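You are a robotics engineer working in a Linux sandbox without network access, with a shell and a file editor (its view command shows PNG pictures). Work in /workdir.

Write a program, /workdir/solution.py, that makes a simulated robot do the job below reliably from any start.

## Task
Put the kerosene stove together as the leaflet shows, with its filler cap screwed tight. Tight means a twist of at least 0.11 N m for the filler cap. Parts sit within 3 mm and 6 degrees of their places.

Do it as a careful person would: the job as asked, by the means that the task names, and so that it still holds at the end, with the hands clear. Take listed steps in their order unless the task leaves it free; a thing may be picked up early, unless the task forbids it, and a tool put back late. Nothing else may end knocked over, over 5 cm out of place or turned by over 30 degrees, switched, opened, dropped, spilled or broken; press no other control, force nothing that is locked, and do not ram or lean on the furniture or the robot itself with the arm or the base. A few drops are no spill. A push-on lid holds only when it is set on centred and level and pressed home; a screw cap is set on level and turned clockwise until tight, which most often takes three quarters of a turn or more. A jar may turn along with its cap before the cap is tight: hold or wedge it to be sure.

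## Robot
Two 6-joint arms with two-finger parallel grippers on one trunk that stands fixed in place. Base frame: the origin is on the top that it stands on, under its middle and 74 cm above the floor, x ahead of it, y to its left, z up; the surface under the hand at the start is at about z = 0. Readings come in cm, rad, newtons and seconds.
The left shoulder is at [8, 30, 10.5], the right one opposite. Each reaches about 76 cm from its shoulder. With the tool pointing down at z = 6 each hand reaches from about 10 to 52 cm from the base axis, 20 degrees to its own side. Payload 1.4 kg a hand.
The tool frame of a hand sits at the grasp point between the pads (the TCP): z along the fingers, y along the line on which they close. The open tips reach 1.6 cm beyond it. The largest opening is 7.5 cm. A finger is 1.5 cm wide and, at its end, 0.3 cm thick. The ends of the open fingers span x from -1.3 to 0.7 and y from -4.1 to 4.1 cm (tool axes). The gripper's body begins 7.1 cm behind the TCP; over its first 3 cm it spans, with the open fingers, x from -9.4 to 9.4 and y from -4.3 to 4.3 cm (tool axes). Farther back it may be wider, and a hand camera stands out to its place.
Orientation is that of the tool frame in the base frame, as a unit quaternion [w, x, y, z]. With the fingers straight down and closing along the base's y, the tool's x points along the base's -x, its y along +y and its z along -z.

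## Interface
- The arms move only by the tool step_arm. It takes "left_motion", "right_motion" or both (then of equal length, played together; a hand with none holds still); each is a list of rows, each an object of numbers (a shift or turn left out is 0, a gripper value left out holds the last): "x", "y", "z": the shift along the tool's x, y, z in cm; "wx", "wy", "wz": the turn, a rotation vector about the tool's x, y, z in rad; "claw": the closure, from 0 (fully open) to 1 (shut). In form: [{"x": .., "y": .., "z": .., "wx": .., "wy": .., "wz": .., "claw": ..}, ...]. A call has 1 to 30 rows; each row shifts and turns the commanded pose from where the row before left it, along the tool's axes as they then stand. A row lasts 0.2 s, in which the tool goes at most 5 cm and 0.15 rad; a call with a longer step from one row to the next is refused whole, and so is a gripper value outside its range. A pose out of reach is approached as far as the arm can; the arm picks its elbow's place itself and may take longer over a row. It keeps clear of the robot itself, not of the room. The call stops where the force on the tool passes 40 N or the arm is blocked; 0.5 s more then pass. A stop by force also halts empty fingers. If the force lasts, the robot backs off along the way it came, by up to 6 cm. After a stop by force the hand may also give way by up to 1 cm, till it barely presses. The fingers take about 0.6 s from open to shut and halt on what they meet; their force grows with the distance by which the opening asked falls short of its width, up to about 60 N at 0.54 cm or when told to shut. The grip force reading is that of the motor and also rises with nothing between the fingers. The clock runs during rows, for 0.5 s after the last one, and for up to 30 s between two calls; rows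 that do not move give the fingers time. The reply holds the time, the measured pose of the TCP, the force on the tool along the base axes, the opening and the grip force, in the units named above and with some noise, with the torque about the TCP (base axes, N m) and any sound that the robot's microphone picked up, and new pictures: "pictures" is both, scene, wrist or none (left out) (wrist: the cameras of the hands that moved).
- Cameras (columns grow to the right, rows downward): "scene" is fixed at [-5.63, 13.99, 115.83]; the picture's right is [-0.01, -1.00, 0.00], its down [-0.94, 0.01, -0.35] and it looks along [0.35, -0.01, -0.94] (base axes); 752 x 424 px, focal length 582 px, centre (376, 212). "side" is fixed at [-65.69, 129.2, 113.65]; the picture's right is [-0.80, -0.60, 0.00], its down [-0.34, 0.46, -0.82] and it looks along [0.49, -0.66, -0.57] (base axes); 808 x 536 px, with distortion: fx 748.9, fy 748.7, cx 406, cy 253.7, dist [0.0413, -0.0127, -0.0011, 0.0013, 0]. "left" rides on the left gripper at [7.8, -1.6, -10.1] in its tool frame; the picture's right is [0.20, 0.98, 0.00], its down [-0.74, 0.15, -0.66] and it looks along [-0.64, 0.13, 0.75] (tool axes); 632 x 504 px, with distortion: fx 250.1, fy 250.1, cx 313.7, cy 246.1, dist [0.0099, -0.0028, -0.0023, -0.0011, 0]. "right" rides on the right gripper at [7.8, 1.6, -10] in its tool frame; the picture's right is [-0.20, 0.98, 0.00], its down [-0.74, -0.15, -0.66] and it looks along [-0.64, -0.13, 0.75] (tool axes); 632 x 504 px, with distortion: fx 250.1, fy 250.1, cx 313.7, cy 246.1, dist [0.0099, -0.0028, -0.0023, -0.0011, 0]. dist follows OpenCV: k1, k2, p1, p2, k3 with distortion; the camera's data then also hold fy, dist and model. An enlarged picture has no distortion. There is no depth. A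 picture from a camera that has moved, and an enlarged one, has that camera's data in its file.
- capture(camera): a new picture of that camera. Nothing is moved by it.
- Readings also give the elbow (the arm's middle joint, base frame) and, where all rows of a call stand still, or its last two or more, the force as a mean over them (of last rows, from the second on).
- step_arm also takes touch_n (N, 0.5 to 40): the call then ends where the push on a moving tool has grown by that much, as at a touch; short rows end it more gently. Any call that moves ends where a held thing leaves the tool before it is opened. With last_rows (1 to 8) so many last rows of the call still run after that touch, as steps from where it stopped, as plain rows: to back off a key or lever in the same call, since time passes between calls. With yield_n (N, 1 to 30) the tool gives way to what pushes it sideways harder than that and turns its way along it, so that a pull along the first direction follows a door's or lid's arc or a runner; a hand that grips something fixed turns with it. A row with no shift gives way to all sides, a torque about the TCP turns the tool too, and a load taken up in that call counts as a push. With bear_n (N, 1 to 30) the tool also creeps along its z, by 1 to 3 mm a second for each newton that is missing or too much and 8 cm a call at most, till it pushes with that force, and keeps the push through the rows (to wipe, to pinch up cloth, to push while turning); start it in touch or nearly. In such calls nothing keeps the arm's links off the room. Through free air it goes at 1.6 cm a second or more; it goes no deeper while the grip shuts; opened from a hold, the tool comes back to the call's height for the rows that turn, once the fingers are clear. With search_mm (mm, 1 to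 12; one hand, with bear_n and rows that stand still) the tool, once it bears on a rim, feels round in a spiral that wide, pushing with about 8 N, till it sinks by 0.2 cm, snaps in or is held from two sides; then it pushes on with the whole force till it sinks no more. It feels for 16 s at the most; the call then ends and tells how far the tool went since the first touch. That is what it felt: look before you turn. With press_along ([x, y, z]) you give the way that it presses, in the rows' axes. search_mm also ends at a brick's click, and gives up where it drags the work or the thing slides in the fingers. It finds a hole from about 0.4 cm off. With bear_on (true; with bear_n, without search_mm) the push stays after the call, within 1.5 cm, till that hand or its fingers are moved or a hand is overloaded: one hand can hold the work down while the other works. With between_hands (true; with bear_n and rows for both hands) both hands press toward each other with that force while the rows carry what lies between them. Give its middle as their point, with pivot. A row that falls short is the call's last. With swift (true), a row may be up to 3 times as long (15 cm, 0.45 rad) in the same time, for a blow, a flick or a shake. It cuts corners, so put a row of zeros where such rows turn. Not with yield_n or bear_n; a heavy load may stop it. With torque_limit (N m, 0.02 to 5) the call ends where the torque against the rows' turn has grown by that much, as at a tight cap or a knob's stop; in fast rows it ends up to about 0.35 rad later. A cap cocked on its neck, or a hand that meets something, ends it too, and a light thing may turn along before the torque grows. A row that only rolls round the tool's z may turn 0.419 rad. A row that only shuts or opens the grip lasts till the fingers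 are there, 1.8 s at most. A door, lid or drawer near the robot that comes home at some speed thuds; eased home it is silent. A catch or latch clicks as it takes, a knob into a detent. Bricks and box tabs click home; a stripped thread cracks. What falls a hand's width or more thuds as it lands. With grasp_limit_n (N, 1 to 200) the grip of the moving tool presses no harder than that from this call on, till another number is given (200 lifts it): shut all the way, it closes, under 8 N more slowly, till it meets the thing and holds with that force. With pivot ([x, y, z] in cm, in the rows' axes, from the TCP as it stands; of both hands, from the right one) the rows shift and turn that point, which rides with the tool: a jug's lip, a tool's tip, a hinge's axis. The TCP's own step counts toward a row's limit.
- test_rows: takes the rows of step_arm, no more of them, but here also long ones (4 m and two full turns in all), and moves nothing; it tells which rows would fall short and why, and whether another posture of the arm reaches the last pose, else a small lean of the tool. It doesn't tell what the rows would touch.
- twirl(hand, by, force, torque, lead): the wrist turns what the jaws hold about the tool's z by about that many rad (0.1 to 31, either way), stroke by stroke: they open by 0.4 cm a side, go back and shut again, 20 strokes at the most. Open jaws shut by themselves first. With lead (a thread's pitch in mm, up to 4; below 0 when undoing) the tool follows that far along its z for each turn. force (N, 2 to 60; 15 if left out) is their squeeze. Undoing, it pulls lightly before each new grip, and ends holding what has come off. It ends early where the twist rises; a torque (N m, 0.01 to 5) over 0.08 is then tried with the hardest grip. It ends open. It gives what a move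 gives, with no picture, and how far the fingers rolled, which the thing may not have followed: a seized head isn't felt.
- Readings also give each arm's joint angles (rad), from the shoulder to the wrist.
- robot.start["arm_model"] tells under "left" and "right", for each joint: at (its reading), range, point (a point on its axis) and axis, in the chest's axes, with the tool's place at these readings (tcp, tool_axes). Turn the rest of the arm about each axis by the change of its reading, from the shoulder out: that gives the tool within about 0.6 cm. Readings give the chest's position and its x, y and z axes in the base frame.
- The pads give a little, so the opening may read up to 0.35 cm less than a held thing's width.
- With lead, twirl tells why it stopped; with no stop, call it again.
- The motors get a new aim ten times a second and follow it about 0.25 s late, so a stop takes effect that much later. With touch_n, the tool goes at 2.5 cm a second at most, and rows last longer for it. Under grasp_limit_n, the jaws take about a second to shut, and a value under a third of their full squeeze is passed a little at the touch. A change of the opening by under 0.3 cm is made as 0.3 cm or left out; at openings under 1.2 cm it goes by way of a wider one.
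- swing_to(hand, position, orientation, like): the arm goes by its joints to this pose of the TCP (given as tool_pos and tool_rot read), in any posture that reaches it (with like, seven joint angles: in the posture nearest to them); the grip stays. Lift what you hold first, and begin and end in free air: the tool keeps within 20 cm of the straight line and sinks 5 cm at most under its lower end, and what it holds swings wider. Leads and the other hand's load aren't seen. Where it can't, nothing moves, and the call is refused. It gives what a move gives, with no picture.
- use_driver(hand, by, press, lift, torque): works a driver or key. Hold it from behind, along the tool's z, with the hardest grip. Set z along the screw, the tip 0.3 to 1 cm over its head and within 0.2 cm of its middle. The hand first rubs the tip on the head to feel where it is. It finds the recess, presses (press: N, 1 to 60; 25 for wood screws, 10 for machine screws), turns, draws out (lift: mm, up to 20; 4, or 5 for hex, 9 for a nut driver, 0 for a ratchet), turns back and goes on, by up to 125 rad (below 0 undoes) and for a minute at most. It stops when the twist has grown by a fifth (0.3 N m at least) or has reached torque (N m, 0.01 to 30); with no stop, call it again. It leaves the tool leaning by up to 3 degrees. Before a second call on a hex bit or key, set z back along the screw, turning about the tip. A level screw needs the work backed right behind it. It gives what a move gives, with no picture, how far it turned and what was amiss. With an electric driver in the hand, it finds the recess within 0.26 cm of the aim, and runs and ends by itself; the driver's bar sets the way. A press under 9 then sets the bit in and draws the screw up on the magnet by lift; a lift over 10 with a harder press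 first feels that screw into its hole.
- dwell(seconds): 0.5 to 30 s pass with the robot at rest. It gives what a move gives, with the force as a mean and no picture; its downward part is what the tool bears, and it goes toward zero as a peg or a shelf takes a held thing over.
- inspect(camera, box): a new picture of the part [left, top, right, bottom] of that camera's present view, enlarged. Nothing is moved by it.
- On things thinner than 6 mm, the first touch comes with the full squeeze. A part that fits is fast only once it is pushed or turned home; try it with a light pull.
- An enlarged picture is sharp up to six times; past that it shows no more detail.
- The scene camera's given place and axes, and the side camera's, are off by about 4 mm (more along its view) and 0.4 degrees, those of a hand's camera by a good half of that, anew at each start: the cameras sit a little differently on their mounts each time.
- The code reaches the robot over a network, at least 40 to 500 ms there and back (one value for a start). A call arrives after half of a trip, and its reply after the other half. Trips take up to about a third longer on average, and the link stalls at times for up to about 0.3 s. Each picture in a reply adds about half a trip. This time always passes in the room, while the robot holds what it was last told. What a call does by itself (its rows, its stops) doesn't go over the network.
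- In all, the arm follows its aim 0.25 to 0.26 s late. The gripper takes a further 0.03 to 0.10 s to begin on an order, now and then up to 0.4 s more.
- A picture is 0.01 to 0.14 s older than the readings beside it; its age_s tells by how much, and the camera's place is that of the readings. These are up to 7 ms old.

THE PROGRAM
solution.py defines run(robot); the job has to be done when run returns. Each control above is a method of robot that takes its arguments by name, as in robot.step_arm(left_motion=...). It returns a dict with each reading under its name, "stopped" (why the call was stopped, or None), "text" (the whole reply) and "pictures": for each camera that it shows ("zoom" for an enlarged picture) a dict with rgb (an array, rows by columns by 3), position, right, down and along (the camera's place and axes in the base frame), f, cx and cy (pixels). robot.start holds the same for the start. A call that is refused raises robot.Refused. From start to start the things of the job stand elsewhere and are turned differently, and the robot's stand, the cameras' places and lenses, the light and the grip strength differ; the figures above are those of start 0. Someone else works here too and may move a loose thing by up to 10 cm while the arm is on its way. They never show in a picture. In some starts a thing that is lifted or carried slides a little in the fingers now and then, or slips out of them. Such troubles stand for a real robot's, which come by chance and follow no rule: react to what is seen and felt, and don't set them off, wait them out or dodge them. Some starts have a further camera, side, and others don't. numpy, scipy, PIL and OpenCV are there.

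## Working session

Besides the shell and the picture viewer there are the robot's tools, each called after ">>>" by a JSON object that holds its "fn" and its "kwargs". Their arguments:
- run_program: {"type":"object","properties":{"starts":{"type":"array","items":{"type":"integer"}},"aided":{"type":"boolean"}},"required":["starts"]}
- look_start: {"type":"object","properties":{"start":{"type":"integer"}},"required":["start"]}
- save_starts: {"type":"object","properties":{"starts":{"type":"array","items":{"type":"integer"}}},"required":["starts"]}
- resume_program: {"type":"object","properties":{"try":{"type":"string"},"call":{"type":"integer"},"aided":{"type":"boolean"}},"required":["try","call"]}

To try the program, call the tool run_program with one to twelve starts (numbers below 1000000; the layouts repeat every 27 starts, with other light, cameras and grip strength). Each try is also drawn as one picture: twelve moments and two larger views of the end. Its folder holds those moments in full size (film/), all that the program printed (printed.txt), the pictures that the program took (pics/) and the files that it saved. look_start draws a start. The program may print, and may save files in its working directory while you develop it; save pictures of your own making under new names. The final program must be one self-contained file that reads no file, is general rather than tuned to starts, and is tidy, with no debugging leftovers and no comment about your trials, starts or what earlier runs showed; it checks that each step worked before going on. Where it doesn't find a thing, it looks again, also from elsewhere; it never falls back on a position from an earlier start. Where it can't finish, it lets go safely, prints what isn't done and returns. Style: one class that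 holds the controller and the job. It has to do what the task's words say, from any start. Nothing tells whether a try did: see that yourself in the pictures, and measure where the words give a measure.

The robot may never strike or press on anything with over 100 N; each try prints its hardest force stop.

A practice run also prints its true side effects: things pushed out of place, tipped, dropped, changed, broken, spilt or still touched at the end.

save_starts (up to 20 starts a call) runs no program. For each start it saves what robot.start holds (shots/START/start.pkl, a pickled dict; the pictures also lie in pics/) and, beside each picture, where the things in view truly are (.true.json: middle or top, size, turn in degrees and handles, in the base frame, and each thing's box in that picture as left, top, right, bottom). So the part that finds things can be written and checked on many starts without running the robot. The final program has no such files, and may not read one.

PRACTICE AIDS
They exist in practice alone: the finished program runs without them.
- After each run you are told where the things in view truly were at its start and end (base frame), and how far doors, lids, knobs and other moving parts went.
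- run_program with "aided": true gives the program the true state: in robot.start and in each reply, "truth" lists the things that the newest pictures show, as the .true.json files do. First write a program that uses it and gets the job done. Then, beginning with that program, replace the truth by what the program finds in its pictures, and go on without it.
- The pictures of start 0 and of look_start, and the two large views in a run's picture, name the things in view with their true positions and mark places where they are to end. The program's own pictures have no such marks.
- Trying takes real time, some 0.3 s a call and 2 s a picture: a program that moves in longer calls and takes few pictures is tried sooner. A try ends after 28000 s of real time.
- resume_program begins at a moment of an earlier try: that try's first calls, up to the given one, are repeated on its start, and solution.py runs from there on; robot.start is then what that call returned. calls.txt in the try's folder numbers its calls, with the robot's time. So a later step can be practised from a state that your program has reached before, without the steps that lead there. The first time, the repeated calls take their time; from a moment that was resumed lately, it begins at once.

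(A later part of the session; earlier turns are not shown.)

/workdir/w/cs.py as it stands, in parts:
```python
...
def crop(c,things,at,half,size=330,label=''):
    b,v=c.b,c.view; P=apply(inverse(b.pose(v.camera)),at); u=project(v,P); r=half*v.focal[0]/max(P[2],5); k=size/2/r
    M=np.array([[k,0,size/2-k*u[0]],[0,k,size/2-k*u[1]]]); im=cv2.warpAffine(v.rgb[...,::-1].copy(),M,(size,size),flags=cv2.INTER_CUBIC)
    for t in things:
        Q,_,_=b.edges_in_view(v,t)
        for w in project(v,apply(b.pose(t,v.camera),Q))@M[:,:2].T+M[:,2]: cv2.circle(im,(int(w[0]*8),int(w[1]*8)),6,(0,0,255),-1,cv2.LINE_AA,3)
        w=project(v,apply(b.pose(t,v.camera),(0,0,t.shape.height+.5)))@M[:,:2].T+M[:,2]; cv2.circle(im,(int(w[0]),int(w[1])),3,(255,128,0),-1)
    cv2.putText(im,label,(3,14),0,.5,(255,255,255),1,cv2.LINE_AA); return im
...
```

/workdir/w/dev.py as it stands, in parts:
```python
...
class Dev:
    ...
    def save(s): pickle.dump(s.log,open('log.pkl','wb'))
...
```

>>> {"fn": "run_program", "kwargs": {"starts": [146,147,148,149,150,151,152,153,154,155,156,157]}}

```text
start 146: the program ran to its end; ended at 861 s after 516 calls; force stops 0; side effects: none; picture: runs/037_start146/film.png
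truly, at the start (base frame, cm): stove tank middle [35.1, 14.6, 5.2], turned -86.0 degrees; wick tube middle [14.9, -10.9, 4.0], turned -98.0 degrees; wick tube middle [14.4, -14.5, 4.0], turned -98.0 degrees; wick tube middle [13.8, -18.0, 4.0], turned -98.0 degrees; wick tube middle [13.3, -21.6, 4.0], turned -98.0 degrees; wick tube middle [19.2, -11.6, 4.0], turned -98.0 degrees; wick tube middle [18.7, -15.1, 4.0], turned -98.0 degrees; wick tube middle [18.2, -18.7, 4.0], turned -98.0 degrees; wick tube middle [17.7, -22.3, 4.0], turned -98.0 degrees; draught drum middle [45.9, -9.7, 3.9], turned -88.0 degrees; wide burner sleeve middle [34.2, -32.3, 4.9], turned -6.0 degrees; narrow burner sleeve middle [29.3, -4.1, 5.7], turned 169.0 degrees; flame spreader middle [10.6, -0.5, 1.5], turned 93.0 degrees; stove leg middle [20.7, 47.9, 8.3], turned -100.0 degrees; stove leg middle [20.0, 44.0, 8.3], turned -100.0 degrees; stove leg middle [19.3, 40.0, 8.3], turned -100.0 degrees
truly, at the end (base frame, cm): stove tank middle [35.1, 14.6, 5.2], turned -86.0 degrees; wick tube middle [39.1, 13.2, 9.4], turned -24.0 degrees; wick tube middle [37.0, 10.7, 9.4], turned -73.0 degrees; wick tube middle [33.6, 10.5, 9.4], turned -39.0 degrees; wick tube middle [31.0, 16.0, 9.4], turned -40.0 degrees; wick tube middle [38.9, 16.5, 9.4], turned 8.0 degrees; wick tube middle [36.4, 18.7, 9.4], turned -40.0 degrees; wick tube middle [31.2, 12.7, 9.4], turned -55.0 degrees; wick tube middle [33.1, 18.5, 9.4], turned -72.0 degrees; draught drum middle [35.1, 14.6, 12.7], turned -55.0 degrees; wide burner sleeve middle [35.1, 14.7, 13.7], turned 48.0 degrees; narrow burner sleeve middle [35.2, 14.5, 14.5], turned -171.0 degrees; flame spreader middle [35.1, 14.5, 20.8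], turned 157.0 degrees; stove leg middle [45.1, 15.3, 13.7], turned 122.0 degrees; stove leg middle [29.5, 22.9, 13.7], turned -177.0 degrees; stove leg middle [30.7, 5.6, 13.7], turned 168.0 degrees
The stove is put together.

start 147: the program ran to its end; ended at 1277 s after 817 calls; force stops 0; side effects: none; picture: runs/037_start147/film.png
truly, at the start (base frame, cm): stove tank middle [35.0, 25.0, 5.2], turned -90.0 degrees; wick tube middle [16.9, -1.9, 4.0], turned -79.0 degrees; wick tube middle [17.6, -5.5, 4.0], turned -79.0 degrees; wick tube middle [18.2, -9.0, 4.0], turned -79.0 degrees; wick tube middle [18.9, -12.5, 4.0], turned -79.0 degrees; wick tube middle [21.2, -1.1, 4.0], turned -79.0 degrees; wick tube middle [21.9, -4.7, 4.0], turned -79.0 degrees; wick tube middle [22.5, -8.2, 4.0], turned -79.0 degrees; wick tube middle [23.2, -11.7, 4.0], turned -79.0 degrees; draught drum middle [39.2, 0.4, 3.9], turned -102.0 degrees; wide burner sleeve middle [47.6, -19.7, 4.9], turned 127.0 degrees; narrow burner sleeve middle [16.0, 25.3, 5.7], turned 121.0 degrees; flame spreader middle [53.5, 18.9, 1.5], turned -67.0 degrees; stove leg middle [24.4, 50.4, 8.3], turned -93.0 degrees; stove leg middle [24.2, 46.4, 8.3], turned -93.0 degrees; stove leg middle [24.0, 42.4, 8.3], turned -93.0 degrees
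truly, at the end (base frame, cm): stove tank middle [35.0, 25.0, 5.2], turned -90.0 degrees; wick tube middle [33.3, 21.0, 9.4], turned -29.0 degrees; wick tube middle [38.9, 23.4, 9.4], turned 4.0 degrees; wick tube middle [38.9, 26.6, 9.4], turned 14.0 degrees; wick tube middle [31.0, 26.7, 9.4], turned -19.0 degrees; wick tube middle [36.6, 21.1, 9.4], turned -63.0 degrees; wick tube middle [33.3, 29.0, 9.4], turned 0.0 degrees; wick tube middle [31.0, 23.4, 9.4], turned -45.0 degrees; wick tube middle [36.6, 29.0, 9.4], turned -15.0 degrees; draught drum middle [35.1, 25.1, 12.7], turned -74.0 degrees; wide burner sleeve middle [35.1, 25.0, 13.7], turned -160.0 degrees; narrow burner sleeve middle [35.0, 25.0, 14.5], turned 112.0 degrees; flame spreader middle [34.9, 25.0, 20.8], turned -127.0 degrees; stove leg middle [30.0, 16.4, 13.7], turned -180.0 degrees; stove leg middle [30.0, 33.7, 13.7], turned -135.0 degrees; stove leg middle [45.0, 25.0, 13.7], turned -41.0 degrees
The stove is put together.

start 148: the program ran to its end; ended at 890 s after 553 calls; force stops 0; side effects: none; picture: runs/037_start148/film.png
truly, at the start (base frame, cm): stove tank middle [39.7, -4.7, 5.2], turned -4.0 degrees; wick tube middle [17.7, -32.5, 4.0], turned -92.0 degrees; wick tube middle [17.6, -36.1, 4.0], turned -92.0 degrees; wick tube middle [17.4, -39.7, 4.0], turned -92.0 degrees; wick tube middle [17.3, -43.3, 4.0], turned -92.0 degrees; wick tube middle [22.1, -32.6, 4.0], turned -92.0 degrees; wick tube middle [22.0, -36.2, 4.0], turned -92.0 degrees; wick tube middle [21.8, -39.8, 4.0], turned -92.0 degrees; wick tube middle [21.7, -43.4, 4.0], turned -92.0 degrees; draught drum middle [46.9, -32.5, 3.9], turned -86.0 degrees; wide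 burner sleeve middle [38.0, -52.7, 4.9], turned 46.0 degrees; narrow burner sleeve middle [23.5, -54.6, 5.7], turned -71.0 degrees; flame spreader middle [16.0, -12.7, 1.5], turned 145.0 degrees; stove leg middle [15.7, 18.3, 8.3], turned -62.0 degrees; stove leg middle [17.6, 14.8, 8.3], turned -62.0 degrees; stove leg middle [19.5, 11.2, 8.3], turned -62.0 degrees
truly, at the end (base frame, cm): stove tank middle [39.7, -4.7, 5.2], turned -4.0 degrees; wick tube middle [35.5, -6.0, 9.4], turned -2.0 degrees; wick tube middle [35.8, -2.8, 9.4], turned 27.0 degrees; wick tube middle [41.1, -8.7, 9.4], turned 25.0 degrees; wick tube middle [37.7, -8.6, 9.4], turned -33.0 degrees; wick tube middle [43.7, -3.3, 9.4], turned -6.0 degrees; wick tube middle [38.2, -0.6, 9.4], turned -97.0 degrees; wick tube middle [41.5, -0.8, 9.4], turned 42.0 degrees; wick tube middle [43.5, -6.6, 9.4], turned -51.0 degrees; draught drum middle [39.7, -4.6, 12.7], turned -46.0 degrees; wide burner sleeve middle [39.7, -4.6, 13.7], turned 117.0 degrees; narrow burner sleeve middle [39.7, -4.6, 14.5], turned 29.0 degrees; flame spreader middle [39.7, -4.5, 20.8], turned 82.0 degrees; stove leg middle [30.7, -9.0, 13.7], turned -94.0 degrees; stove leg middle [48.0, -10.2, 13.7], turned -109.0 degrees; stove leg middle [40.4, 5.3, 13.7], turned -111.0 degrees
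The stove is put together.

start 149: the program ran to its end; ended at 1114 s after 657 calls; force stops 0; side effects: none; picture: runs/037_start149/film.png
truly, at the start (base frame, cm): stove tank middle [32.3, 16.2, 5.2], turned -86.0 degrees; wick tube middle [16.1, -5.6, 4.0], turned -89.0 degrees; wick tube middle [16.1, -9.2, 4.0], turned -89.0 degrees; wick tube middle [16.2, -12.8, 4.0], turned -89.0 degrees; wick tube middle [16.2, -16.4, 4.0], turned -89.0 degrees; wick tube middle [20.5, -5.6, 4.0], turned -89.0 degrees; wick tube middle [20.5, -9.2, 4.0], turned -89.0 degrees; wick tube middle [20.6, -12.8, 4.0], turned -89.0 degrees; wick tube middle [20.6, -16.4, 4.0], turned -89.0 degrees; draught drum middle [47.7, -9.4, 3.9], turned -92.0 degrees; wide burner sleeve middle [31.3, -18.6, 4.9], turned 87.0 degrees; narrow burner sleeve middle [34.6, -5.0, 5.7], turned 106.0 degrees; flame spreader middle [22.6, -35.2, 1.5], turned 78.0 degrees; stove leg middle [22.1, 48.9, 8.3], turned -93.0 degrees; stove leg middle [21.9, 44.9, 8.3], turned -93.0 degrees; stove leg middle [21.7, 40.9, 8.3], turned -93.0 degrees
truly, at the end (base frame, cm): stove tank middle [32.3, 16.3, 5.2], turned -86.0 degrees; wick tube middle [36.3, 15.0, 9.4], turned -59.0 degrees; wick tube middle [36.1, 18.2, 9.4], turned 19.0 degrees; wick tube middle [28.4, 14.3, 9.4], turned -55.0 degrees; wick tube middle [33.6, 20.3, 9.4], turned -26.0 degrees; wick tube middle [30.4, 20.1, 9.4], turned -25.0 degrees; wick tube middle [34.2, 12.5, 9.4], turned -73.0 degrees; wick tube middle [28.2, 17.6, 9.4], turned -40.0 degrees; wick tube middle [30.9, 12.2, 9.4], turned -39.0 degrees; draught drum middle [32.4, 16.2, 12.7], turned -73.0 degrees; wide burner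 sleeve middle [32.3, 16.2, 13.7], turned 123.0 degrees; narrow burner sleeve middle [32.4, 16.3, 14.5], turned 126.0 degrees; flame spreader middle [32.4, 16.2, 20.8], turned 127.0 degrees; stove leg middle [27.9, 7.3, 13.7], turned 122.0 degrees; stove leg middle [26.6, 24.5, 13.7], turned -144.0 degrees; drip ring middle [32.3, 16.4, 20.7], turned 154.0 degrees
The stove is put together.

start 150: the program ran to its end; ended at 1125 s after 668 calls; force stops 0; side effects: none; picture: runs/037_start150/film.png
truly, at the start (base frame, cm): stove tank middle [36.4, 6.1, 5.2], turned -94.0 degrees; wick tube middle [22.0, -21.2, 4.0], turned -89.0 degrees; wick tube middle [22.1, -24.8, 4.0], turned -89.0 degrees; wick tube middle [22.1, -28.4, 4.0], turned -89.0 degrees; wick tube middle [22.2, -32.0, 4.0], turned -89.0 degrees; wick tube middle [26.4, -21.1, 4.0], turned -89.0 degrees; wick tube middle [26.5, -24.7, 4.0], turned -89.0 degrees; wick tube middle [26.5, -28.3, 4.0], turned -89.0 degrees; wick tube middle [26.6, -31.9, 4.0], turned -89.0 degrees; draught drum middle [40.6, -20.7, 3.9], turned -174.0 degrees; wide burner sleeve middle [36.7, -43.6, 4.9], turned -90.0 degrees; narrow burner sleeve middle [13.8, -41.5, 5.7], turned -120.0 degrees; flame spreader middle [11.6, -9.2, 1.5], turned -105.0 degrees; stove leg middle [21.7, 33.6, 8.3], turned -107.0 degrees; stove leg middle [20.5, 29.8, 8.3], turned -107.0 degrees; stove leg middle [19.3, 25.9, 8.3], turned -107.0 degrees
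truly, at the end (base frame, cm): stove tank middle [36.3, 6.1, 5.2], turned -94.0 degrees; wick tube middle [40.4, 7.4, 9.4], turned -124.0 degrees; wick tube middle [37.6, 2.1, 9.4], turned -115.0 degrees; wick tube middle [34.4, 2.2, 9.4], turned 13.0 degrees; wick tube middle [32.2, 4.7, 9.4], turned 24.0 degrees; wick tube middle [38.3, 9.9, 9.4], turned -20.0 degrees; wick tube middle [40.1, 4.1, 9.4], turned -19.0 degrees; wick tube middle [32.4, 8.0, 9.4], turned -5.0 degrees; wick tube middle [34.9, 10.2, 9.4], turned 39.0 degrees; draught drum middle [36.4, 6.3, 12.7], turned -149.0 degrees; wide burner sleeve middle [36.4, 6.3, 13.7], turned -21.0 degrees; narrow burner sleeve middle [36.3, 6.2, 14.5], turned 26.0 degrees; flame spreader middle [36.3, 6.2, 20.8], turned -167.0 degrees; stove leg middle [32.0, 15.1, 13.7], turned -125.0 degrees; stove leg middle [30.7, -2.1, 13.7], turned -139.0 degrees; stove leg middle [46.3, 5.4, 13.7], turned -124.0 degrees
The stove is put together.

start 151: the program ran to its end; ended at 912 s after 516 calls; force stops 0; side effects: none; picture: runs/037_start151/film.png
truly, at the start (base frame, cm): stove tank middle [35.0, 25.0, 5.2], turned -90.0 degrees; wick tube middle [10.9, 0.9, 4.0], turned -71.0 degrees; wick tube middle [12.1, -2.5, 4.0], turned -71.0 degrees; wick tube middle [13.3, -5.9, 4.0], turned -71.0 degrees; wick tube middle [14.4, -9.3, 4.0], turned -71.0 degrees; wick tube middle [15.1, 2.3, 4.0], turned -71.0 degrees; wick tube middle [16.2, -1.1, 4.0], turned -71.0 degrees; wick tube middle [17.4, -4.5, 4.0], turned -71.0 degrees; wick tube middle [18.6, -7.9, 4.0], turned -71.0 degrees; draught drum middle [41.5, 0.3, 3.9], turned -79.0 degrees; wide burner sleeve middle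 [48.1, -18.3, 4.9], turned -86.0 degrees; narrow burner sleeve middle [54.2, 17.5, 5.7], turned 135.0 degrees; flame spreader middle [15.5, 15.8, 1.5], turned 124.0 degrees; stove leg middle [15.2, 51.1, 8.3], turned -119.0 degrees; stove leg middle [13.3, 47.5, 8.3], turned -119.0 degrees; stove leg middle [11.4, 44.0, 8.3], turned -119.0 degrees
truly, at the end (base frame, cm): stove tank middle [35.0, 25.0, 5.2], turned -90.0 degrees; wick tube middle [36.6, 28.9, 9.4], turned 45.0 degrees; wick tube middle [31.0, 23.4, 9.4], turned -35.0 degrees; wick tube middle [38.9, 23.4, 9.4], turned 2.0 degrees; wick tube middle [33.3, 21.1, 9.4], turned -13.0 degrees; wick tube middle [33.3, 29.0, 9.4], turned -2.0 degrees; wick tube middle [36.6, 21.1, 9.4], turned -59.0 degrees; wick tube middle [39.0, 26.7, 9.4], turned 33.0 degrees; wick tube middle [31.0, 26.6, 9.4], turned -16.0 degrees; draught drum middle [35.1, 25.0, 12.7], turned -48.0 degrees; wide burner sleeve middle [35.0, 25.1, 13.7], turned -39.0 degrees; narrow burner sleeve middle [35.1, 25.0, 14.5], turned 89.0 degrees; flame spreader middle [35.0, 25.0, 20.8], turned 109.0 degrees; stove leg middle [45.0, 25.0, 13.7], turned 180.0 degrees; stove leg middle [30.0, 33.7, 13.7], turned 178.0 degrees; stove leg middle [30.0, 16.4, 13.7], turned 134.0 degrees
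The stove is put together.

start 152: the program ran to its end; ended at 866 s after 518 calls; force stops 0; side effects: none; picture: runs/037_start152/film.png
truly, at the start (base frame, cm): stove tank middle [32.5, 16.5, 5.2], turned -89.0 degrees; wick tube middle [15.3, -8.6, 4.0], turned -84.0 degrees; wick tube middle [15.7, -12.2, 4.0], turned -84.0 degrees; wick tube middle [16.1, -15.8, 4.0], turned -84.0 degrees; wick tube middle [16.5, -19.4, 4.0], turned -84.0 degrees; wick tube middle [19.7, -8.2, 4.0], turned -84.0 degrees; wick tube middle [20.1, -11.8, 4.0], turned -84.0 degrees; wick tube middle [20.5, -15.3, 4.0], turned -84.0 degrees; wick tube middle [20.8, -18.9, 4.0], turned -84.0 degrees; draught drum middle [45.8, -13.2, 3.9], turned 68.0 degrees; wide burner sleeve middle [43.4, -38.3, 4.9], turned 80.0 degrees; narrow burner sleeve middle [28.6, -6.9, 5.7], turned -83.0 degrees; flame spreader middle [24.3, -35.5, 1.5], turned -170.0 degrees; stove leg middle [20.0, 44.4, 8.3], turned -86.0 degrees; stove leg middle [20.2, 40.4, 8.3], turned -86.0 degrees; stove leg middle [20.5, 36.4, 8.3], turned -86.0 degrees
truly, at the end (base frame, cm): stove tank middle [32.5, 16.6, 5.2], turned -89.0 degrees; wick tube middle [28.5, 14.9, 9.4], turned -44.0 degrees; wick tube middle [36.4, 18.2, 9.4], turned 18.0 degrees; wick tube middle [34.2, 12.6, 9.4], turned -61.0 degrees; wick tube middle [30.9, 12.5, 9.4], turned -29.0 degrees; wick tube middle [30.7, 20.5, 9.4], turned -13.0 degrees; wick tube middle [34.0, 20.6, 9.4], turned -30.0 degrees; wick tube middle [36.5, 14.9, 9.4], turned -15.0 degrees; wick tube middle [28.5, 18.1, 9.4], turned -44.0 degrees; draught drum middle [32.6, 16.5, 12.7], turned 83.0 degrees; wide burner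 sleeve middle [32.6, 16.6, 13.7], turned 162.0 degrees; narrow burner sleeve middle [32.6, 16.5, 14.5], turned -51.0 degrees; flame spreader middle [32.5, 16.5, 20.8], turned -155.0 degrees; stove leg middle [42.5, 16.7, 13.7], turned -152.0 degrees; stove leg middle [27.6, 7.8, 13.7], turned -150.0 degrees; drip ring middle [32.5, 16.5, 20.7], turned -90.0 degrees
The stove is put together.

start 153: the program ran to its end; ended at 890 s after 479 calls; force stops 0; side effects: none; picture: runs/037_start153/film.png
truly, at the start (base frame, cm): stove tank middle [32.5, -23.4, 5.2], turned -81.0 degrees; wick tube middle [12.5, -48.1, 4.0], turned -89.0 degrees; wick tube middle [12.6, -51.6, 4.0], turned -89.0 degrees; wick tube middle [12.6, -55.2, 4.0], turned -89.0 degrees; wick tube middle [12.7, -58.8, 4.0], turned -89.0 degrees; wick tube middle [16.9, -48.0, 4.0], turned -89.0 degrees; wick tube middle [17.0, -51.6, 4.0], turned -89.0 degrees; wick tube middle [17.0, -55.2, 4.0], turned -89.0 degrees; wick tube middle [17.1, -58.8, 4.0], turned -89.0 degrees; draught drum middle [48.9, -49.4, 3.9], turned -86.0 degrees; wide burner sleeve middle [38.8, -74.7, 4.9], turned -64.0 degrees; narrow burner sleeve middle [23.9, -44.2, 5.7], turned -76.0 degrees; flame spreader middle [17.7, -67.8, 1.5], turned -59.0 degrees; stove leg middle [11.3, -1.8, 8.3], turned -84.0 degrees; stove leg middle [11.7, -5.7, 8.3], turned -84.0 degrees; stove leg middle [12.2, -9.7, 8.3], turned -84.0 degrees
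truly, at the end (base frame, cm): stove tank middle [32.5, -23.4, 5.2], turned -81.0 degrees; wick tube middle [31.4, -27.6, 9.4], turned 23.0 degrees; wick tube middle [34.7, -27.0, 9.4], turned -52.0 degrees; wick tube middle [36.1, -21.2, 9.4], turned 23.0 degrees; wick tube middle [30.2, -19.7, 9.4], turned 9.0 degrees; wick tube middle [28.3, -22.4, 9.4], turned 12.0 degrees; wick tube middle [36.7, -24.4, 9.4], turned -4.0 degrees; wick tube middle [33.5, -19.2, 9.4], turned 40.0 degrees; wick tube middle [28.8, -25.6, 9.4], turned 10.0 degrees; draught drum middle [32.6, -23.5, 12.7], turned -45.0 degrees; wide burner sleeve middle [32.5, -23.3, 13.7], turned 8.0 degrees; narrow burner sleeve middle [32.6, -23.4, 14.5], turned -37.0 degrees; flame spreader middle [32.7, -23.4, 20.8], turned 25.0 degrees; stove leg middle [42.4, -21.8, 13.7], turned -104.0 degrees; stove leg middle [28.9, -32.7, 13.7], turned -169.0 degrees; stove leg middle [26.3, -15.6, 13.7], turned -143.0 degrees
The stove is put together.

start 154: the program ran to its end; ended at 1140 s after 557 calls; force stops 0; side effects: none; picture: runs/037_start154/film.png
truly, at the start (base frame, cm): stove tank middle [33.1, 3.9, 5.2], turned -46.0 degrees; wick tube middle [14.6, -3.0, 4.0], turned -127.0 degrees; wick tube middle [12.5, -5.9, 4.0], turned -127.0 degrees; wick tube middle [10.4, -8.8, 4.0], turned -127.0 degrees; wick tube middle [8.2, -11.7, 4.0], turned -127.0 degrees; wick tube middle [18.2, -5.6, 4.0], turned -127.0 degrees; wick tube middle [16.0, -8.5, 4.0], turned -127.0 degrees; wick tube middle [13.9, -11.4, 4.0], turned -127.0 degrees; wick tube middle [11.8, -14.3, 4.0], turned -127.0 degrees; draught drum middle [24.9, -21.8, 3.9], turned 53.0 degrees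; wide burner sleeve middle [-1.4, -15.6, 4.9], turned 139.0 degrees; narrow burner sleeve middle [16.1, 25.4, 5.7], turned 88.0 degrees; flame spreader middle [2.9, 13.3, 1.5], turned 107.0 degrees; stove leg middle [43.9, 33.4, 8.3], turned -134.0 degrees; stove leg middle [41.1, 30.5, 8.3], turned -135.0 degrees; stove leg middle [38.2, 27.7, 8.3], turned -135.0 degrees
truly, at the end (base frame, cm): stove tank middle [33.1, 3.9, 5.2], turned -46.0 degrees; wick tube middle [34.8, 7.7, 9.4], turned -90.0 degrees; wick tube middle [37.1, 5.4, 9.4], turned -11.0 degrees; wick tube middle [29.1, 5.5, 9.4], turned -75.0 degrees; wick tube middle [34.6, -0.1, 9.4], turned -77.0 degrees; wick tube middle [29.0, 2.3, 9.4], turned -122.0 degrees; wick tube middle [37.0, 2.2, 9.4], turned -60.0 degrees; wick tube middle [31.5, 7.9, 9.4], turned -107.0 degrees; wick tube middle [31.4, -0.1, 9.4], turned -44.0 degrees; draught drum middle [33.1, 3.9, 12.7], turned 87.0 degrees; wide burner sleeve middle [33.1, 3.9, 13.7], turned 35.0 degrees; narrow burner sleeve middle [33.0, 3.8, 14.5], turned 57.0 degrees; flame spreader middle [33.0, 3.8, 20.8], turned 30.0 degrees; stove leg middle [35.5, -5.8, 13.7], turned 148.0 degrees; stove leg middle [23.4, 6.6, 13.7], turned -180.0 degrees; stove leg middle [40.2, 10.8, 13.7], turned -149.0 degrees
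The stove is put together.

start 155: the program ran to its end; ended at 814 s after 535 calls; force stops 0; side effects: none; picture: runs/037_start155/film.png
truly, at the start (base frame, cm): stove tank middle [44.6, 15.6, 5.2], turned -1.0 degrees; wick tube middle [26.2, -4.3, 4.0], turned -106.0 degrees; wick tube middle [25.2, -7.7, 4.0], turned -106.0 degrees; wick tube middle [24.2, -11.2, 4.0], turned -106.0 degrees; wick tube middle [23.2, -14.6, 4.0], turned -106.0 degrees; wick tube middle [30.5, -5.5, 4.0], turned -106.0 degrees; wick tube middle [29.4, -9.0, 4.0], turned -106.0 degrees; wick tube middle [28.4, -12.4, 4.0], turned -106.0 degrees; wick tube middle [27.4, -15.9, 4.0], turned -106.0 degrees; draught drum middle [44.0, -7.2, 3.9], turned -80.0 degrees; wide burner sleeve middle [38.4, -28.7, 4.9], turned -153.0 degrees; narrow burner sleeve middle [1.4, -14.3, 5.7], turned -46.0 degrees; flame spreader middle [7.3, 10.3, 1.5], turned -9.0 degrees; stove leg middle [24.2, 46.3, 8.3], turned -104.0 degrees; stove leg middle [23.2, 42.4, 8.3], turned -104.0 degrees; stove leg middle [22.2, 38.5, 8.3], turned -104.0 degrees
truly, at the end (base frame, cm): stove tank middle [44.6, 15.6, 5.2], turned -1.0 degrees; wick tube middle [46.2, 19.5, 9.4], turned -62.0 degrees; wick tube middle [48.5, 13.9, 9.4], turned -76.0 degrees; wick tube middle [46.1, 11.6, 9.4], turned -78.0 degrees; wick tube middle [40.5, 14.0, 9.4], turned -58.0 degrees; wick tube middle [42.8, 11.7, 9.4], turned -76.0 degrees; wick tube middle [43.0, 19.5, 9.4], turned -44.0 degrees; wick tube middle [48.5, 17.2, 9.4], turned -31.0 degrees; wick tube middle [40.5, 17.3, 9.4], turned -60.0 degrees; draught drum middle [44.6, 15.6, 12.7], turned -65.0 degrees; wide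 burner sleeve middle [44.6, 15.6, 13.7], turned -5.0 degrees; narrow burner sleeve middle [44.6, 15.5, 14.5], turned 59.0 degrees; flame spreader middle [44.7, 15.5, 20.8], turned 20.0 degrees; stove leg middle [53.1, 10.5, 13.7], turned -131.0 degrees; stove leg middle [44.7, 25.6, 13.7], turned 177.0 degrees; stove leg middle [35.8, 10.7, 13.7], turned -133.0 degrees
The stove is put together.

start 156: the program ran to its end; ended at 891 s after 470 calls; force stops 0; side effects: none; picture: runs/037_start156/film.png
truly, at the start (base frame, cm): stove tank middle [29.9, 25.9, 5.2], turned -97.0 degrees; wick tube middle [12.3, -3.2, 4.0], turned -67.0 degrees; wick tube middle [13.7, -6.5, 4.0], turned -67.0 degrees; wick tube middle [15.1, -9.8, 4.0], turned -67.0 degrees; wick tube middle [16.5, -13.2, 4.0], turned -67.0 degrees; wick tube middle [16.4, -1.5, 4.0], turned -67.0 degrees; wick tube middle [17.8, -4.8, 4.0], turned -67.0 degrees; wick tube middle [19.1, -8.1, 4.0], turned -67.0 degrees; wick tube middle [20.5, -11.5, 4.0], turned -67.0 degrees; draught drum middle [35.7, 0.6, 3.9], turned -86.0 degrees; wide burner sleeve middle [37.0, -18.6, 4.9], turned -123.0 degrees; narrow burner sleeve middle [0.1, 10.1, 5.7], turned -2.0 degrees; flame spreader middle [0.7, -12.7, 1.5], turned -170.0 degrees; stove leg middle [13.2, 57.7, 8.3], turned -94.0 degrees; stove leg middle [13.0, 53.7, 8.3], turned -94.0 degrees; stove leg middle [12.7, 49.7, 8.3], turned -94.0 degrees
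truly, at the end (base frame, cm): stove tank middle [29.9, 25.9, 5.2], turned -97.0 degrees; wick tube middle [32.0, 29.7, 9.4], turned 40.0 degrees; wick tube middle [27.7, 22.2, 9.4], turned -22.0 degrees; wick tube middle [33.9, 27.1, 9.4], turned 11.0 degrees; wick tube middle [26.0, 28.0, 9.4], turned -22.0 degrees; wick tube middle [31.0, 21.8, 9.4], turned -53.0 degrees; wick tube middle [28.6, 30.0, 9.4], turned -7.0 degrees; wick tube middle [33.6, 23.9, 9.4], turned -39.0 degrees; wick tube middle [25.7, 24.7, 9.4], turned 9.0 degrees; draught drum middle [29.9, 26.0, 12.7], turned -62.0 degrees; wide burner sleeve middle [29.8, 26.0, 13.7], turned -86.0 degrees; narrow burner sleeve middle [29.9, 25.9, 14.5], turned 127.0 degrees; flame spreader middle [30.0, 25.9, 20.8], turned -41.0 degrees; stove leg middle [39.8, 24.8, 13.7], turned -138.0 degrees; stove leg middle [25.9, 35.1, 13.7], turned -155.0 degrees; stove leg middle [23.9, 17.9, 13.7], turned 173.0 degrees
The stove is put together.

start 157: the program ran to its end; ended at 1170 s after 791 calls; force stops 0; side effects: none; picture: runs/037_start157/film.png
truly, at the start (base frame, cm): stove tank middle [38.2, -12.7, 5.2], turned -82.0 degrees; wick tube middle [25.5, -35.1, 4.0], turned -82.0 degrees; wick tube middle [26.0, -38.6, 4.0], turned -82.0 degrees; wick tube middle [26.5, -42.2, 4.0], turned -82.0 degrees; wick tube middle [27.0, -45.8, 4.0], turned -82.0 degrees; wick tube middle [29.9, -34.5, 4.0], turned -82.0 degrees; wick tube middle [30.4, -38.1, 4.0], turned -82.0 degrees; wick tube middle [30.9, -41.6, 4.0], turned -82.0 degrees; wick tube middle [31.4, -45.2, 4.0], turned -82.0 degrees; draught drum middle [45.2, -40.5, 3.9], turned -80.0 degrees; wide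 burner sleeve middle [45.1, -65.4, 4.9], turned -61.0 degrees; narrow burner sleeve middle [16.4, -47.9, 5.7], turned -129.0 degrees; flame spreader middle [13.0, -7.2, 1.5], turned 98.0 degrees; stove leg middle [21.3, 14.1, 8.3], turned -81.0 degrees; stove leg middle [22.0, 10.2, 8.3], turned -81.0 degrees; stove leg middle [22.6, 6.2, 8.3], turned -81.0 degrees
truly, at the end (base frame, cm): stove tank middle [38.2, -12.7, 5.2], turned -82.0 degrees; wick tube middle [35.9, -9.0, 9.4], turned 23.0 degrees; wick tube middle [40.5, -16.4, 9.4], turned 37.0 degrees; wick tube middle [34.4, -14.9, 9.4], turned -19.0 degrees; wick tube middle [42.3, -13.7, 9.4], turned -22.0 degrees; wick tube middle [39.2, -8.6, 9.4], turned -7.0 degrees; wick tube middle [41.8, -10.5, 9.4], turned -51.0 degrees; wick tube middle [34.0, -11.7, 9.4], turned 55.0 degrees; wick tube middle [37.1, -16.8, 9.4], turned -36.0 degrees; draught drum middle [38.2, -12.7, 12.7], turned -26.0 degrees; wide burner sleeve middle [38.2, -12.6, 13.7], turned 23.0 degrees; narrow burner sleeve middle [38.3, -12.6, 14.5], turned -62.0 degrees; flame spreader middle [38.2, -12.6, 20.8], turned 29.0 degrees; stove leg middle [32.0, -4.8, 13.7], turned -83.0 degrees; stove leg middle [34.5, -22.0, 13.7], turned -126.0 degrees; stove leg middle [48.1, -11.2, 13.7], turned 23.0 degrees
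The stove is put together.
```

```bash
cd /workdir/w; cat ends.py; python3 ends.py 037; ls ../runs/037_start146 ../runs/037_start146/film; python3 -c "
from PIL import Image; print(Image.open('/tmp/ends.png').size)"
```

```text
import sys,glob,re,numpy as np,cv2
from PIL import Image,ImageDraw
run=sys.argv[1]
tiles=[]
for d in sorted(glob.glob(f'/workdir/runs/{run}_start*'),key=lambda s:int(s.split('start')[1])):
    f=sorted(glob.glob(d+'/film/11_*.png'))[0]
    im=np.array(Image.open(f).convert('RGB')).astype(int)
    g=((im[...,1]>im[...,0]*1.35+4)&(im[...,1]>im[...,2]*1.15)).astype(np.float32)
    s=cv2.blur(g,(61,61)); y,x=np.unravel_index(s.argmax(),s.shape)
    a=Image.open(f).convert('RGB').crop((x-60,y-70,x+60,y+50)).resize((240,240),Image.BICUBIC)
    a=Image.fromarray((255*(np.array(a)/255)**0.6).astype(np.uint8))
    p=[q for q in sorted(glob.glob(d+'/pics/*.png'),key=lambda s:int(re.search(r'/(\d+)_\w+.png',s)[1])) if 'left' in q or 'right' in q][-1]
    b=Image.open(p).convert('RGB').crop((90,20,560,420)).resize((282,240),Image.BICUBIC)
    b=Image.fromarray((255*(np.array(b)/255)**0.6).astype(np.uint8))
    t=Image.new('RGB',(526,242)); t.paste(a,(0,0)); t.paste(b,(240,0)); ImageDraw.Draw(t).text((3,3),d.split('start')[1],fill=(255,255,0)); tiles.append(t)
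m=Image.new('RGB',(526*3,242*((len(tiles)+2)//3)))
for i,t in enumerate(tiles): m.paste(t,(526*(i%3),242*(i//3)))
m.save('/tmp/ends.png')
../runs/037_start146:
calls.txt
film
film.png
pics
printed.txt
solution.py

../runs/037_start146/film:
00_0s.png
01_27s.png
02_75s.png
03_103s.png
04_140s.png
05_209s.png
06_266s.png
07_366s.png
08_456s.png
09_570s.png
10_792s.png
11_861s.png
(1578, 968)
```

View /tmp/ends.png

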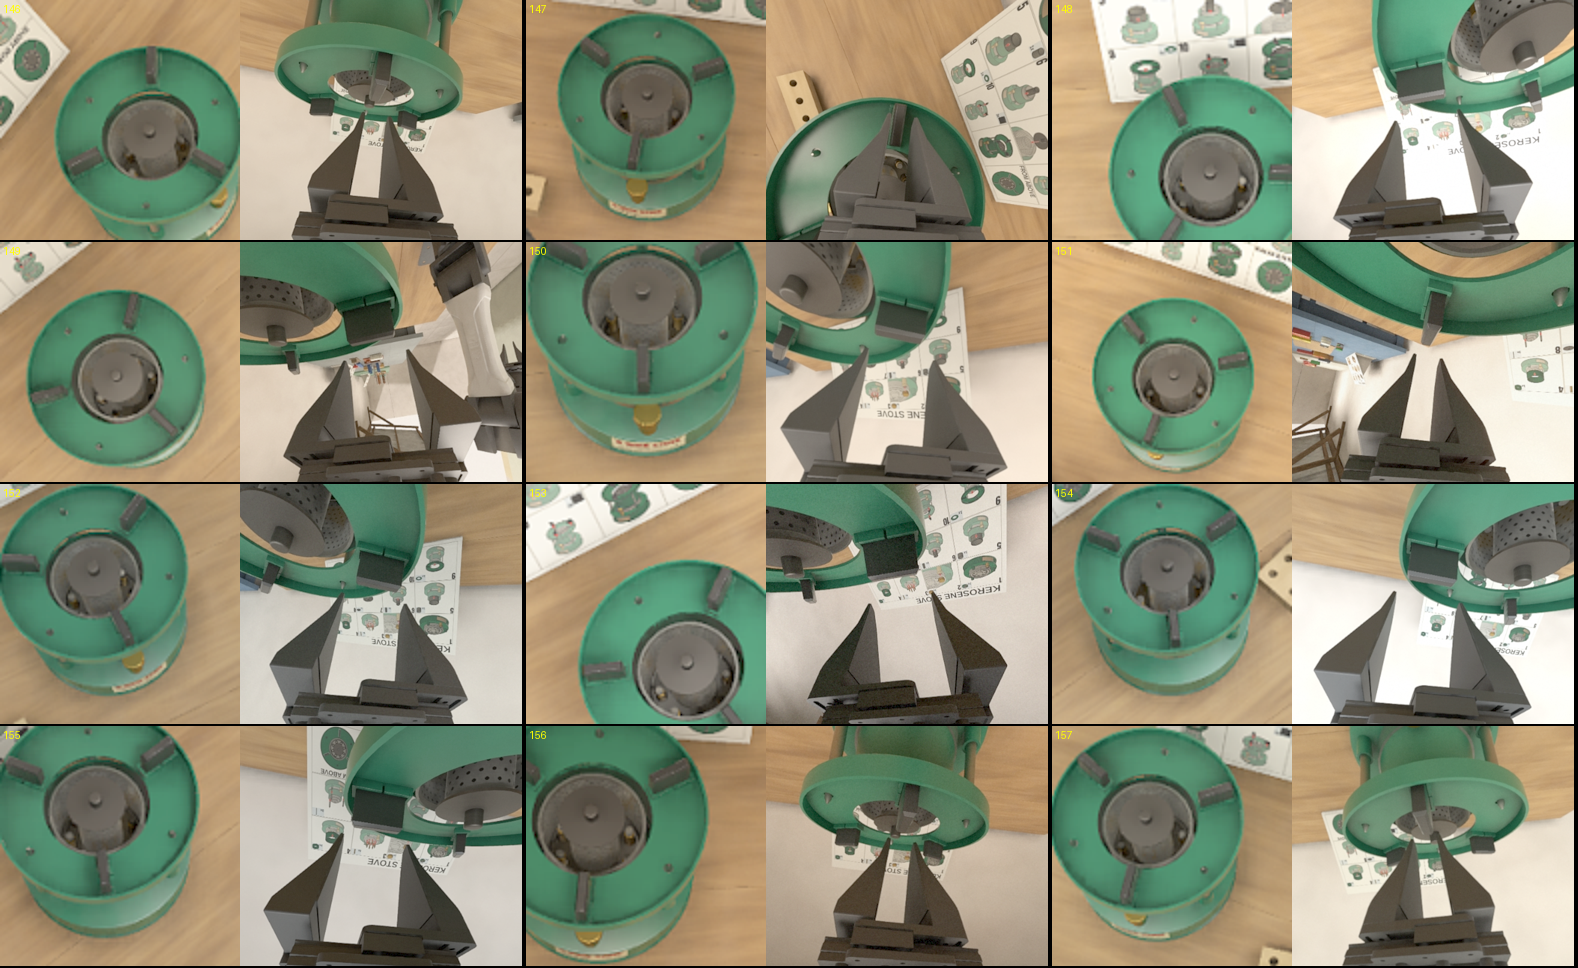

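```bash
cd /workdir/w; cat > ends2.py <<'E'
import glob,json,numpy as np
from PIL import Image,ImageDraw
tanks={146:(35.1,14.6),147:(35,25),148:(39.7,-4.7),149:(32.3,16.3),150:(36.3,6.1),151:(35,25),152:(32.5,16.6),153:(32.5,-23.4),154:(33.1,3.9),155:(44.6,15.6),156:(29.9,25.9),157:(38.2,-12.7)}
import cv2
tiles=[]
for s in tanks:
    d=f'/workdir/runs/037_start{s}'
    f=sorted(glob.glob(d+'/film/11_*.png'))[0]
    I=Image.open(f).convert('RGB'); im=np.array(I).astype(int)
    g=((im[...,1]>im[...,0]*1.35+4)&(im[...,1]>im[...,2]*1.15)).astype(np.uint8)
    g=cv2.morphologyEx(g,cv2.MORPH_OPEN,np.ones((5,5),np.uint8))
    n,l,st,c=cv2.connectedComponentsWithStats(cv2.dilate(g,np.ones((5,5),np.uint8))); k=1+st[1:,4].argmax()
    x,y=st[k,0]+st[k,2]//2,st[k,1]+st[k,3]//2
    a=I.crop((x-75,y-75,x+75,y+75)).resize((390,390),Image.BICUBIC)
    a=Image.fromarray((255*(np.array(a)/255)**0.6).astype(np.uint8)); ImageDraw.Draw(a).text((3,3),str(s),fill=(255,0,0)); tiles.append(a)
m=Image.new('RGB',(392*4,392*3))
for i,t in enumerate(tiles): m.paste(t,(392*(i%4),392*(i//4)))
m.save('/tmp/ends2.png')
E
python3 ends2.py; head -c 2500 ../runs/037_start146/calls.txt; echo; for s in 146 147 148 149 150 151 152 153 154 155 156 157; do echo "== $s"; grep -i -E "stop|left the tool|thud|refus|crack" ../runs/037_start$s/calls.txt | cut -c1-220 | head -12; done
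```

```text
1 6.2 s step_arm
2 7.4 s swing_to
3 13.7 s step_arm
4 14.9 s swing_to
5 15.0 s capture
6 15.2 s inspect
7 15.5 s inspect
8 15.7 s inspect
9 15.9 s inspect
10 16.1 s inspect
11 16.5 s inspect
12 16.7 s inspect
13 16.9 s inspect
14 17.1 s inspect
15 26.7 s step_arm
16 26.8 s capture
17 29.9 s step_arm
18 30.0 s capture
19 34.8 s step_arm
20 35.0 s capture
21 39.1 s step_arm
22 43.2 s step_arm
23 47.2 s step_arm
24 51.1 s step_arm
25 51.2 s capture
26 54.0 s step_arm
27 54.1 s capture
28 57.9 s step_arm
29 58.0 s capture
30 62.3 s step_arm
31 66.4 s step_arm
32 70.6 s step_arm
33 74.6 s step_arm
34 74.7 s capture
35 76.5 s step_arm
36 76.6 s capture
37 78.0 s step_arm
38 79.6 s step_arm
39 80.8 s step_arm
40 87.4 s step_arm
41 87.6 s capture
42 88.7 s step_arm
43 88.8 s inspect
44 89.8 s step_arm
45 90.7 s step_arm
46 92.9 s step_arm
47 95.0 s step_arm
48 102.7 s step_arm
49 107.6 s step_arm
50 108.6 s step_arm
51 114.7 s step_arm
52 114.8 s capture
53 115.7 s step_arm
54 116.6 s step_arm
55 118.1 s step_arm
56 119.8 s step_arm
57 128.2 s step_arm
58 133.0 s step_arm
59 134.1 s step_arm
60 140.1 s step_arm
61 140.2 s capture
62 141.4 s step_arm
63 142.3 s step_arm
64 143.3 s step_arm
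65 151.8 s step_arm
66 157.0 s step_arm
67 158.0 s step_arm
68 164.1 s step_arm
69 164.2 s capture
70 165.2 s step_arm
71 166.7 s step_arm
72 174.4 s step_arm
73 180.6 s step_arm
74 181.7 s step_arm
75 187.8 s step_arm
76 188.0 s capture
77 188.9 s step_arm
78 189.8 s step_arm
79 190.6 s step_arm
80 191.4 s step_arm
81 192.5 s step_arm
82 193.7 s step_arm
83 194.8 s step_arm
84 196.0 s step_arm
85 197.0 s step_arm
86 198.5 s step_arm
87 198.7 s capture
88 200.7 s swing_to
89 206.0 s step_arm
90 206.1 s capture
91 207.5 s step_arm
92 207.6 s capture
93 209.4 s step_arm
94 210.3 s step_arm
95 211.1 s step_arm
96 212.2 s step_arm
97 213.8 s step_arm
98 218.5 s step_arm
99 218.7 s capture
100 220.0 s step_arm
101 220.2 s inspect
102 221.1 s step_arm
103 223.4 s step_arm
104 225.8 s step_arm
105 227.8 s step_arm
106 229.3 s step_arm
107 230.3 s step_arm
108 232.0 s step_arm
109 232.1 s capture
110 237.3 s step_arm
111 237.4 s capture
112 238.8 s step_arm
113 238.9 s capture
114 240.7 s step_arm
115 241.6 s step_arm
116 242.4 s step_arm
117 243.2 s step_arm
118 244.3 s step_arm
119 245.9 s step_arm
120 250.3 s step_arm
121 250.4 s capture
122 251.8 s step_arm
123 252.0 s inspect
124 254.5 s step_arm
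125 256.4 s step_arm
126 258.2 s step_arm
127 259.5 s step_arm
128 260.6 s step_arm
129
== 146
== 147
== 148
== 149
== 150
== 151
== 152
== 153
== 154
== 155
== 156
== 157
```

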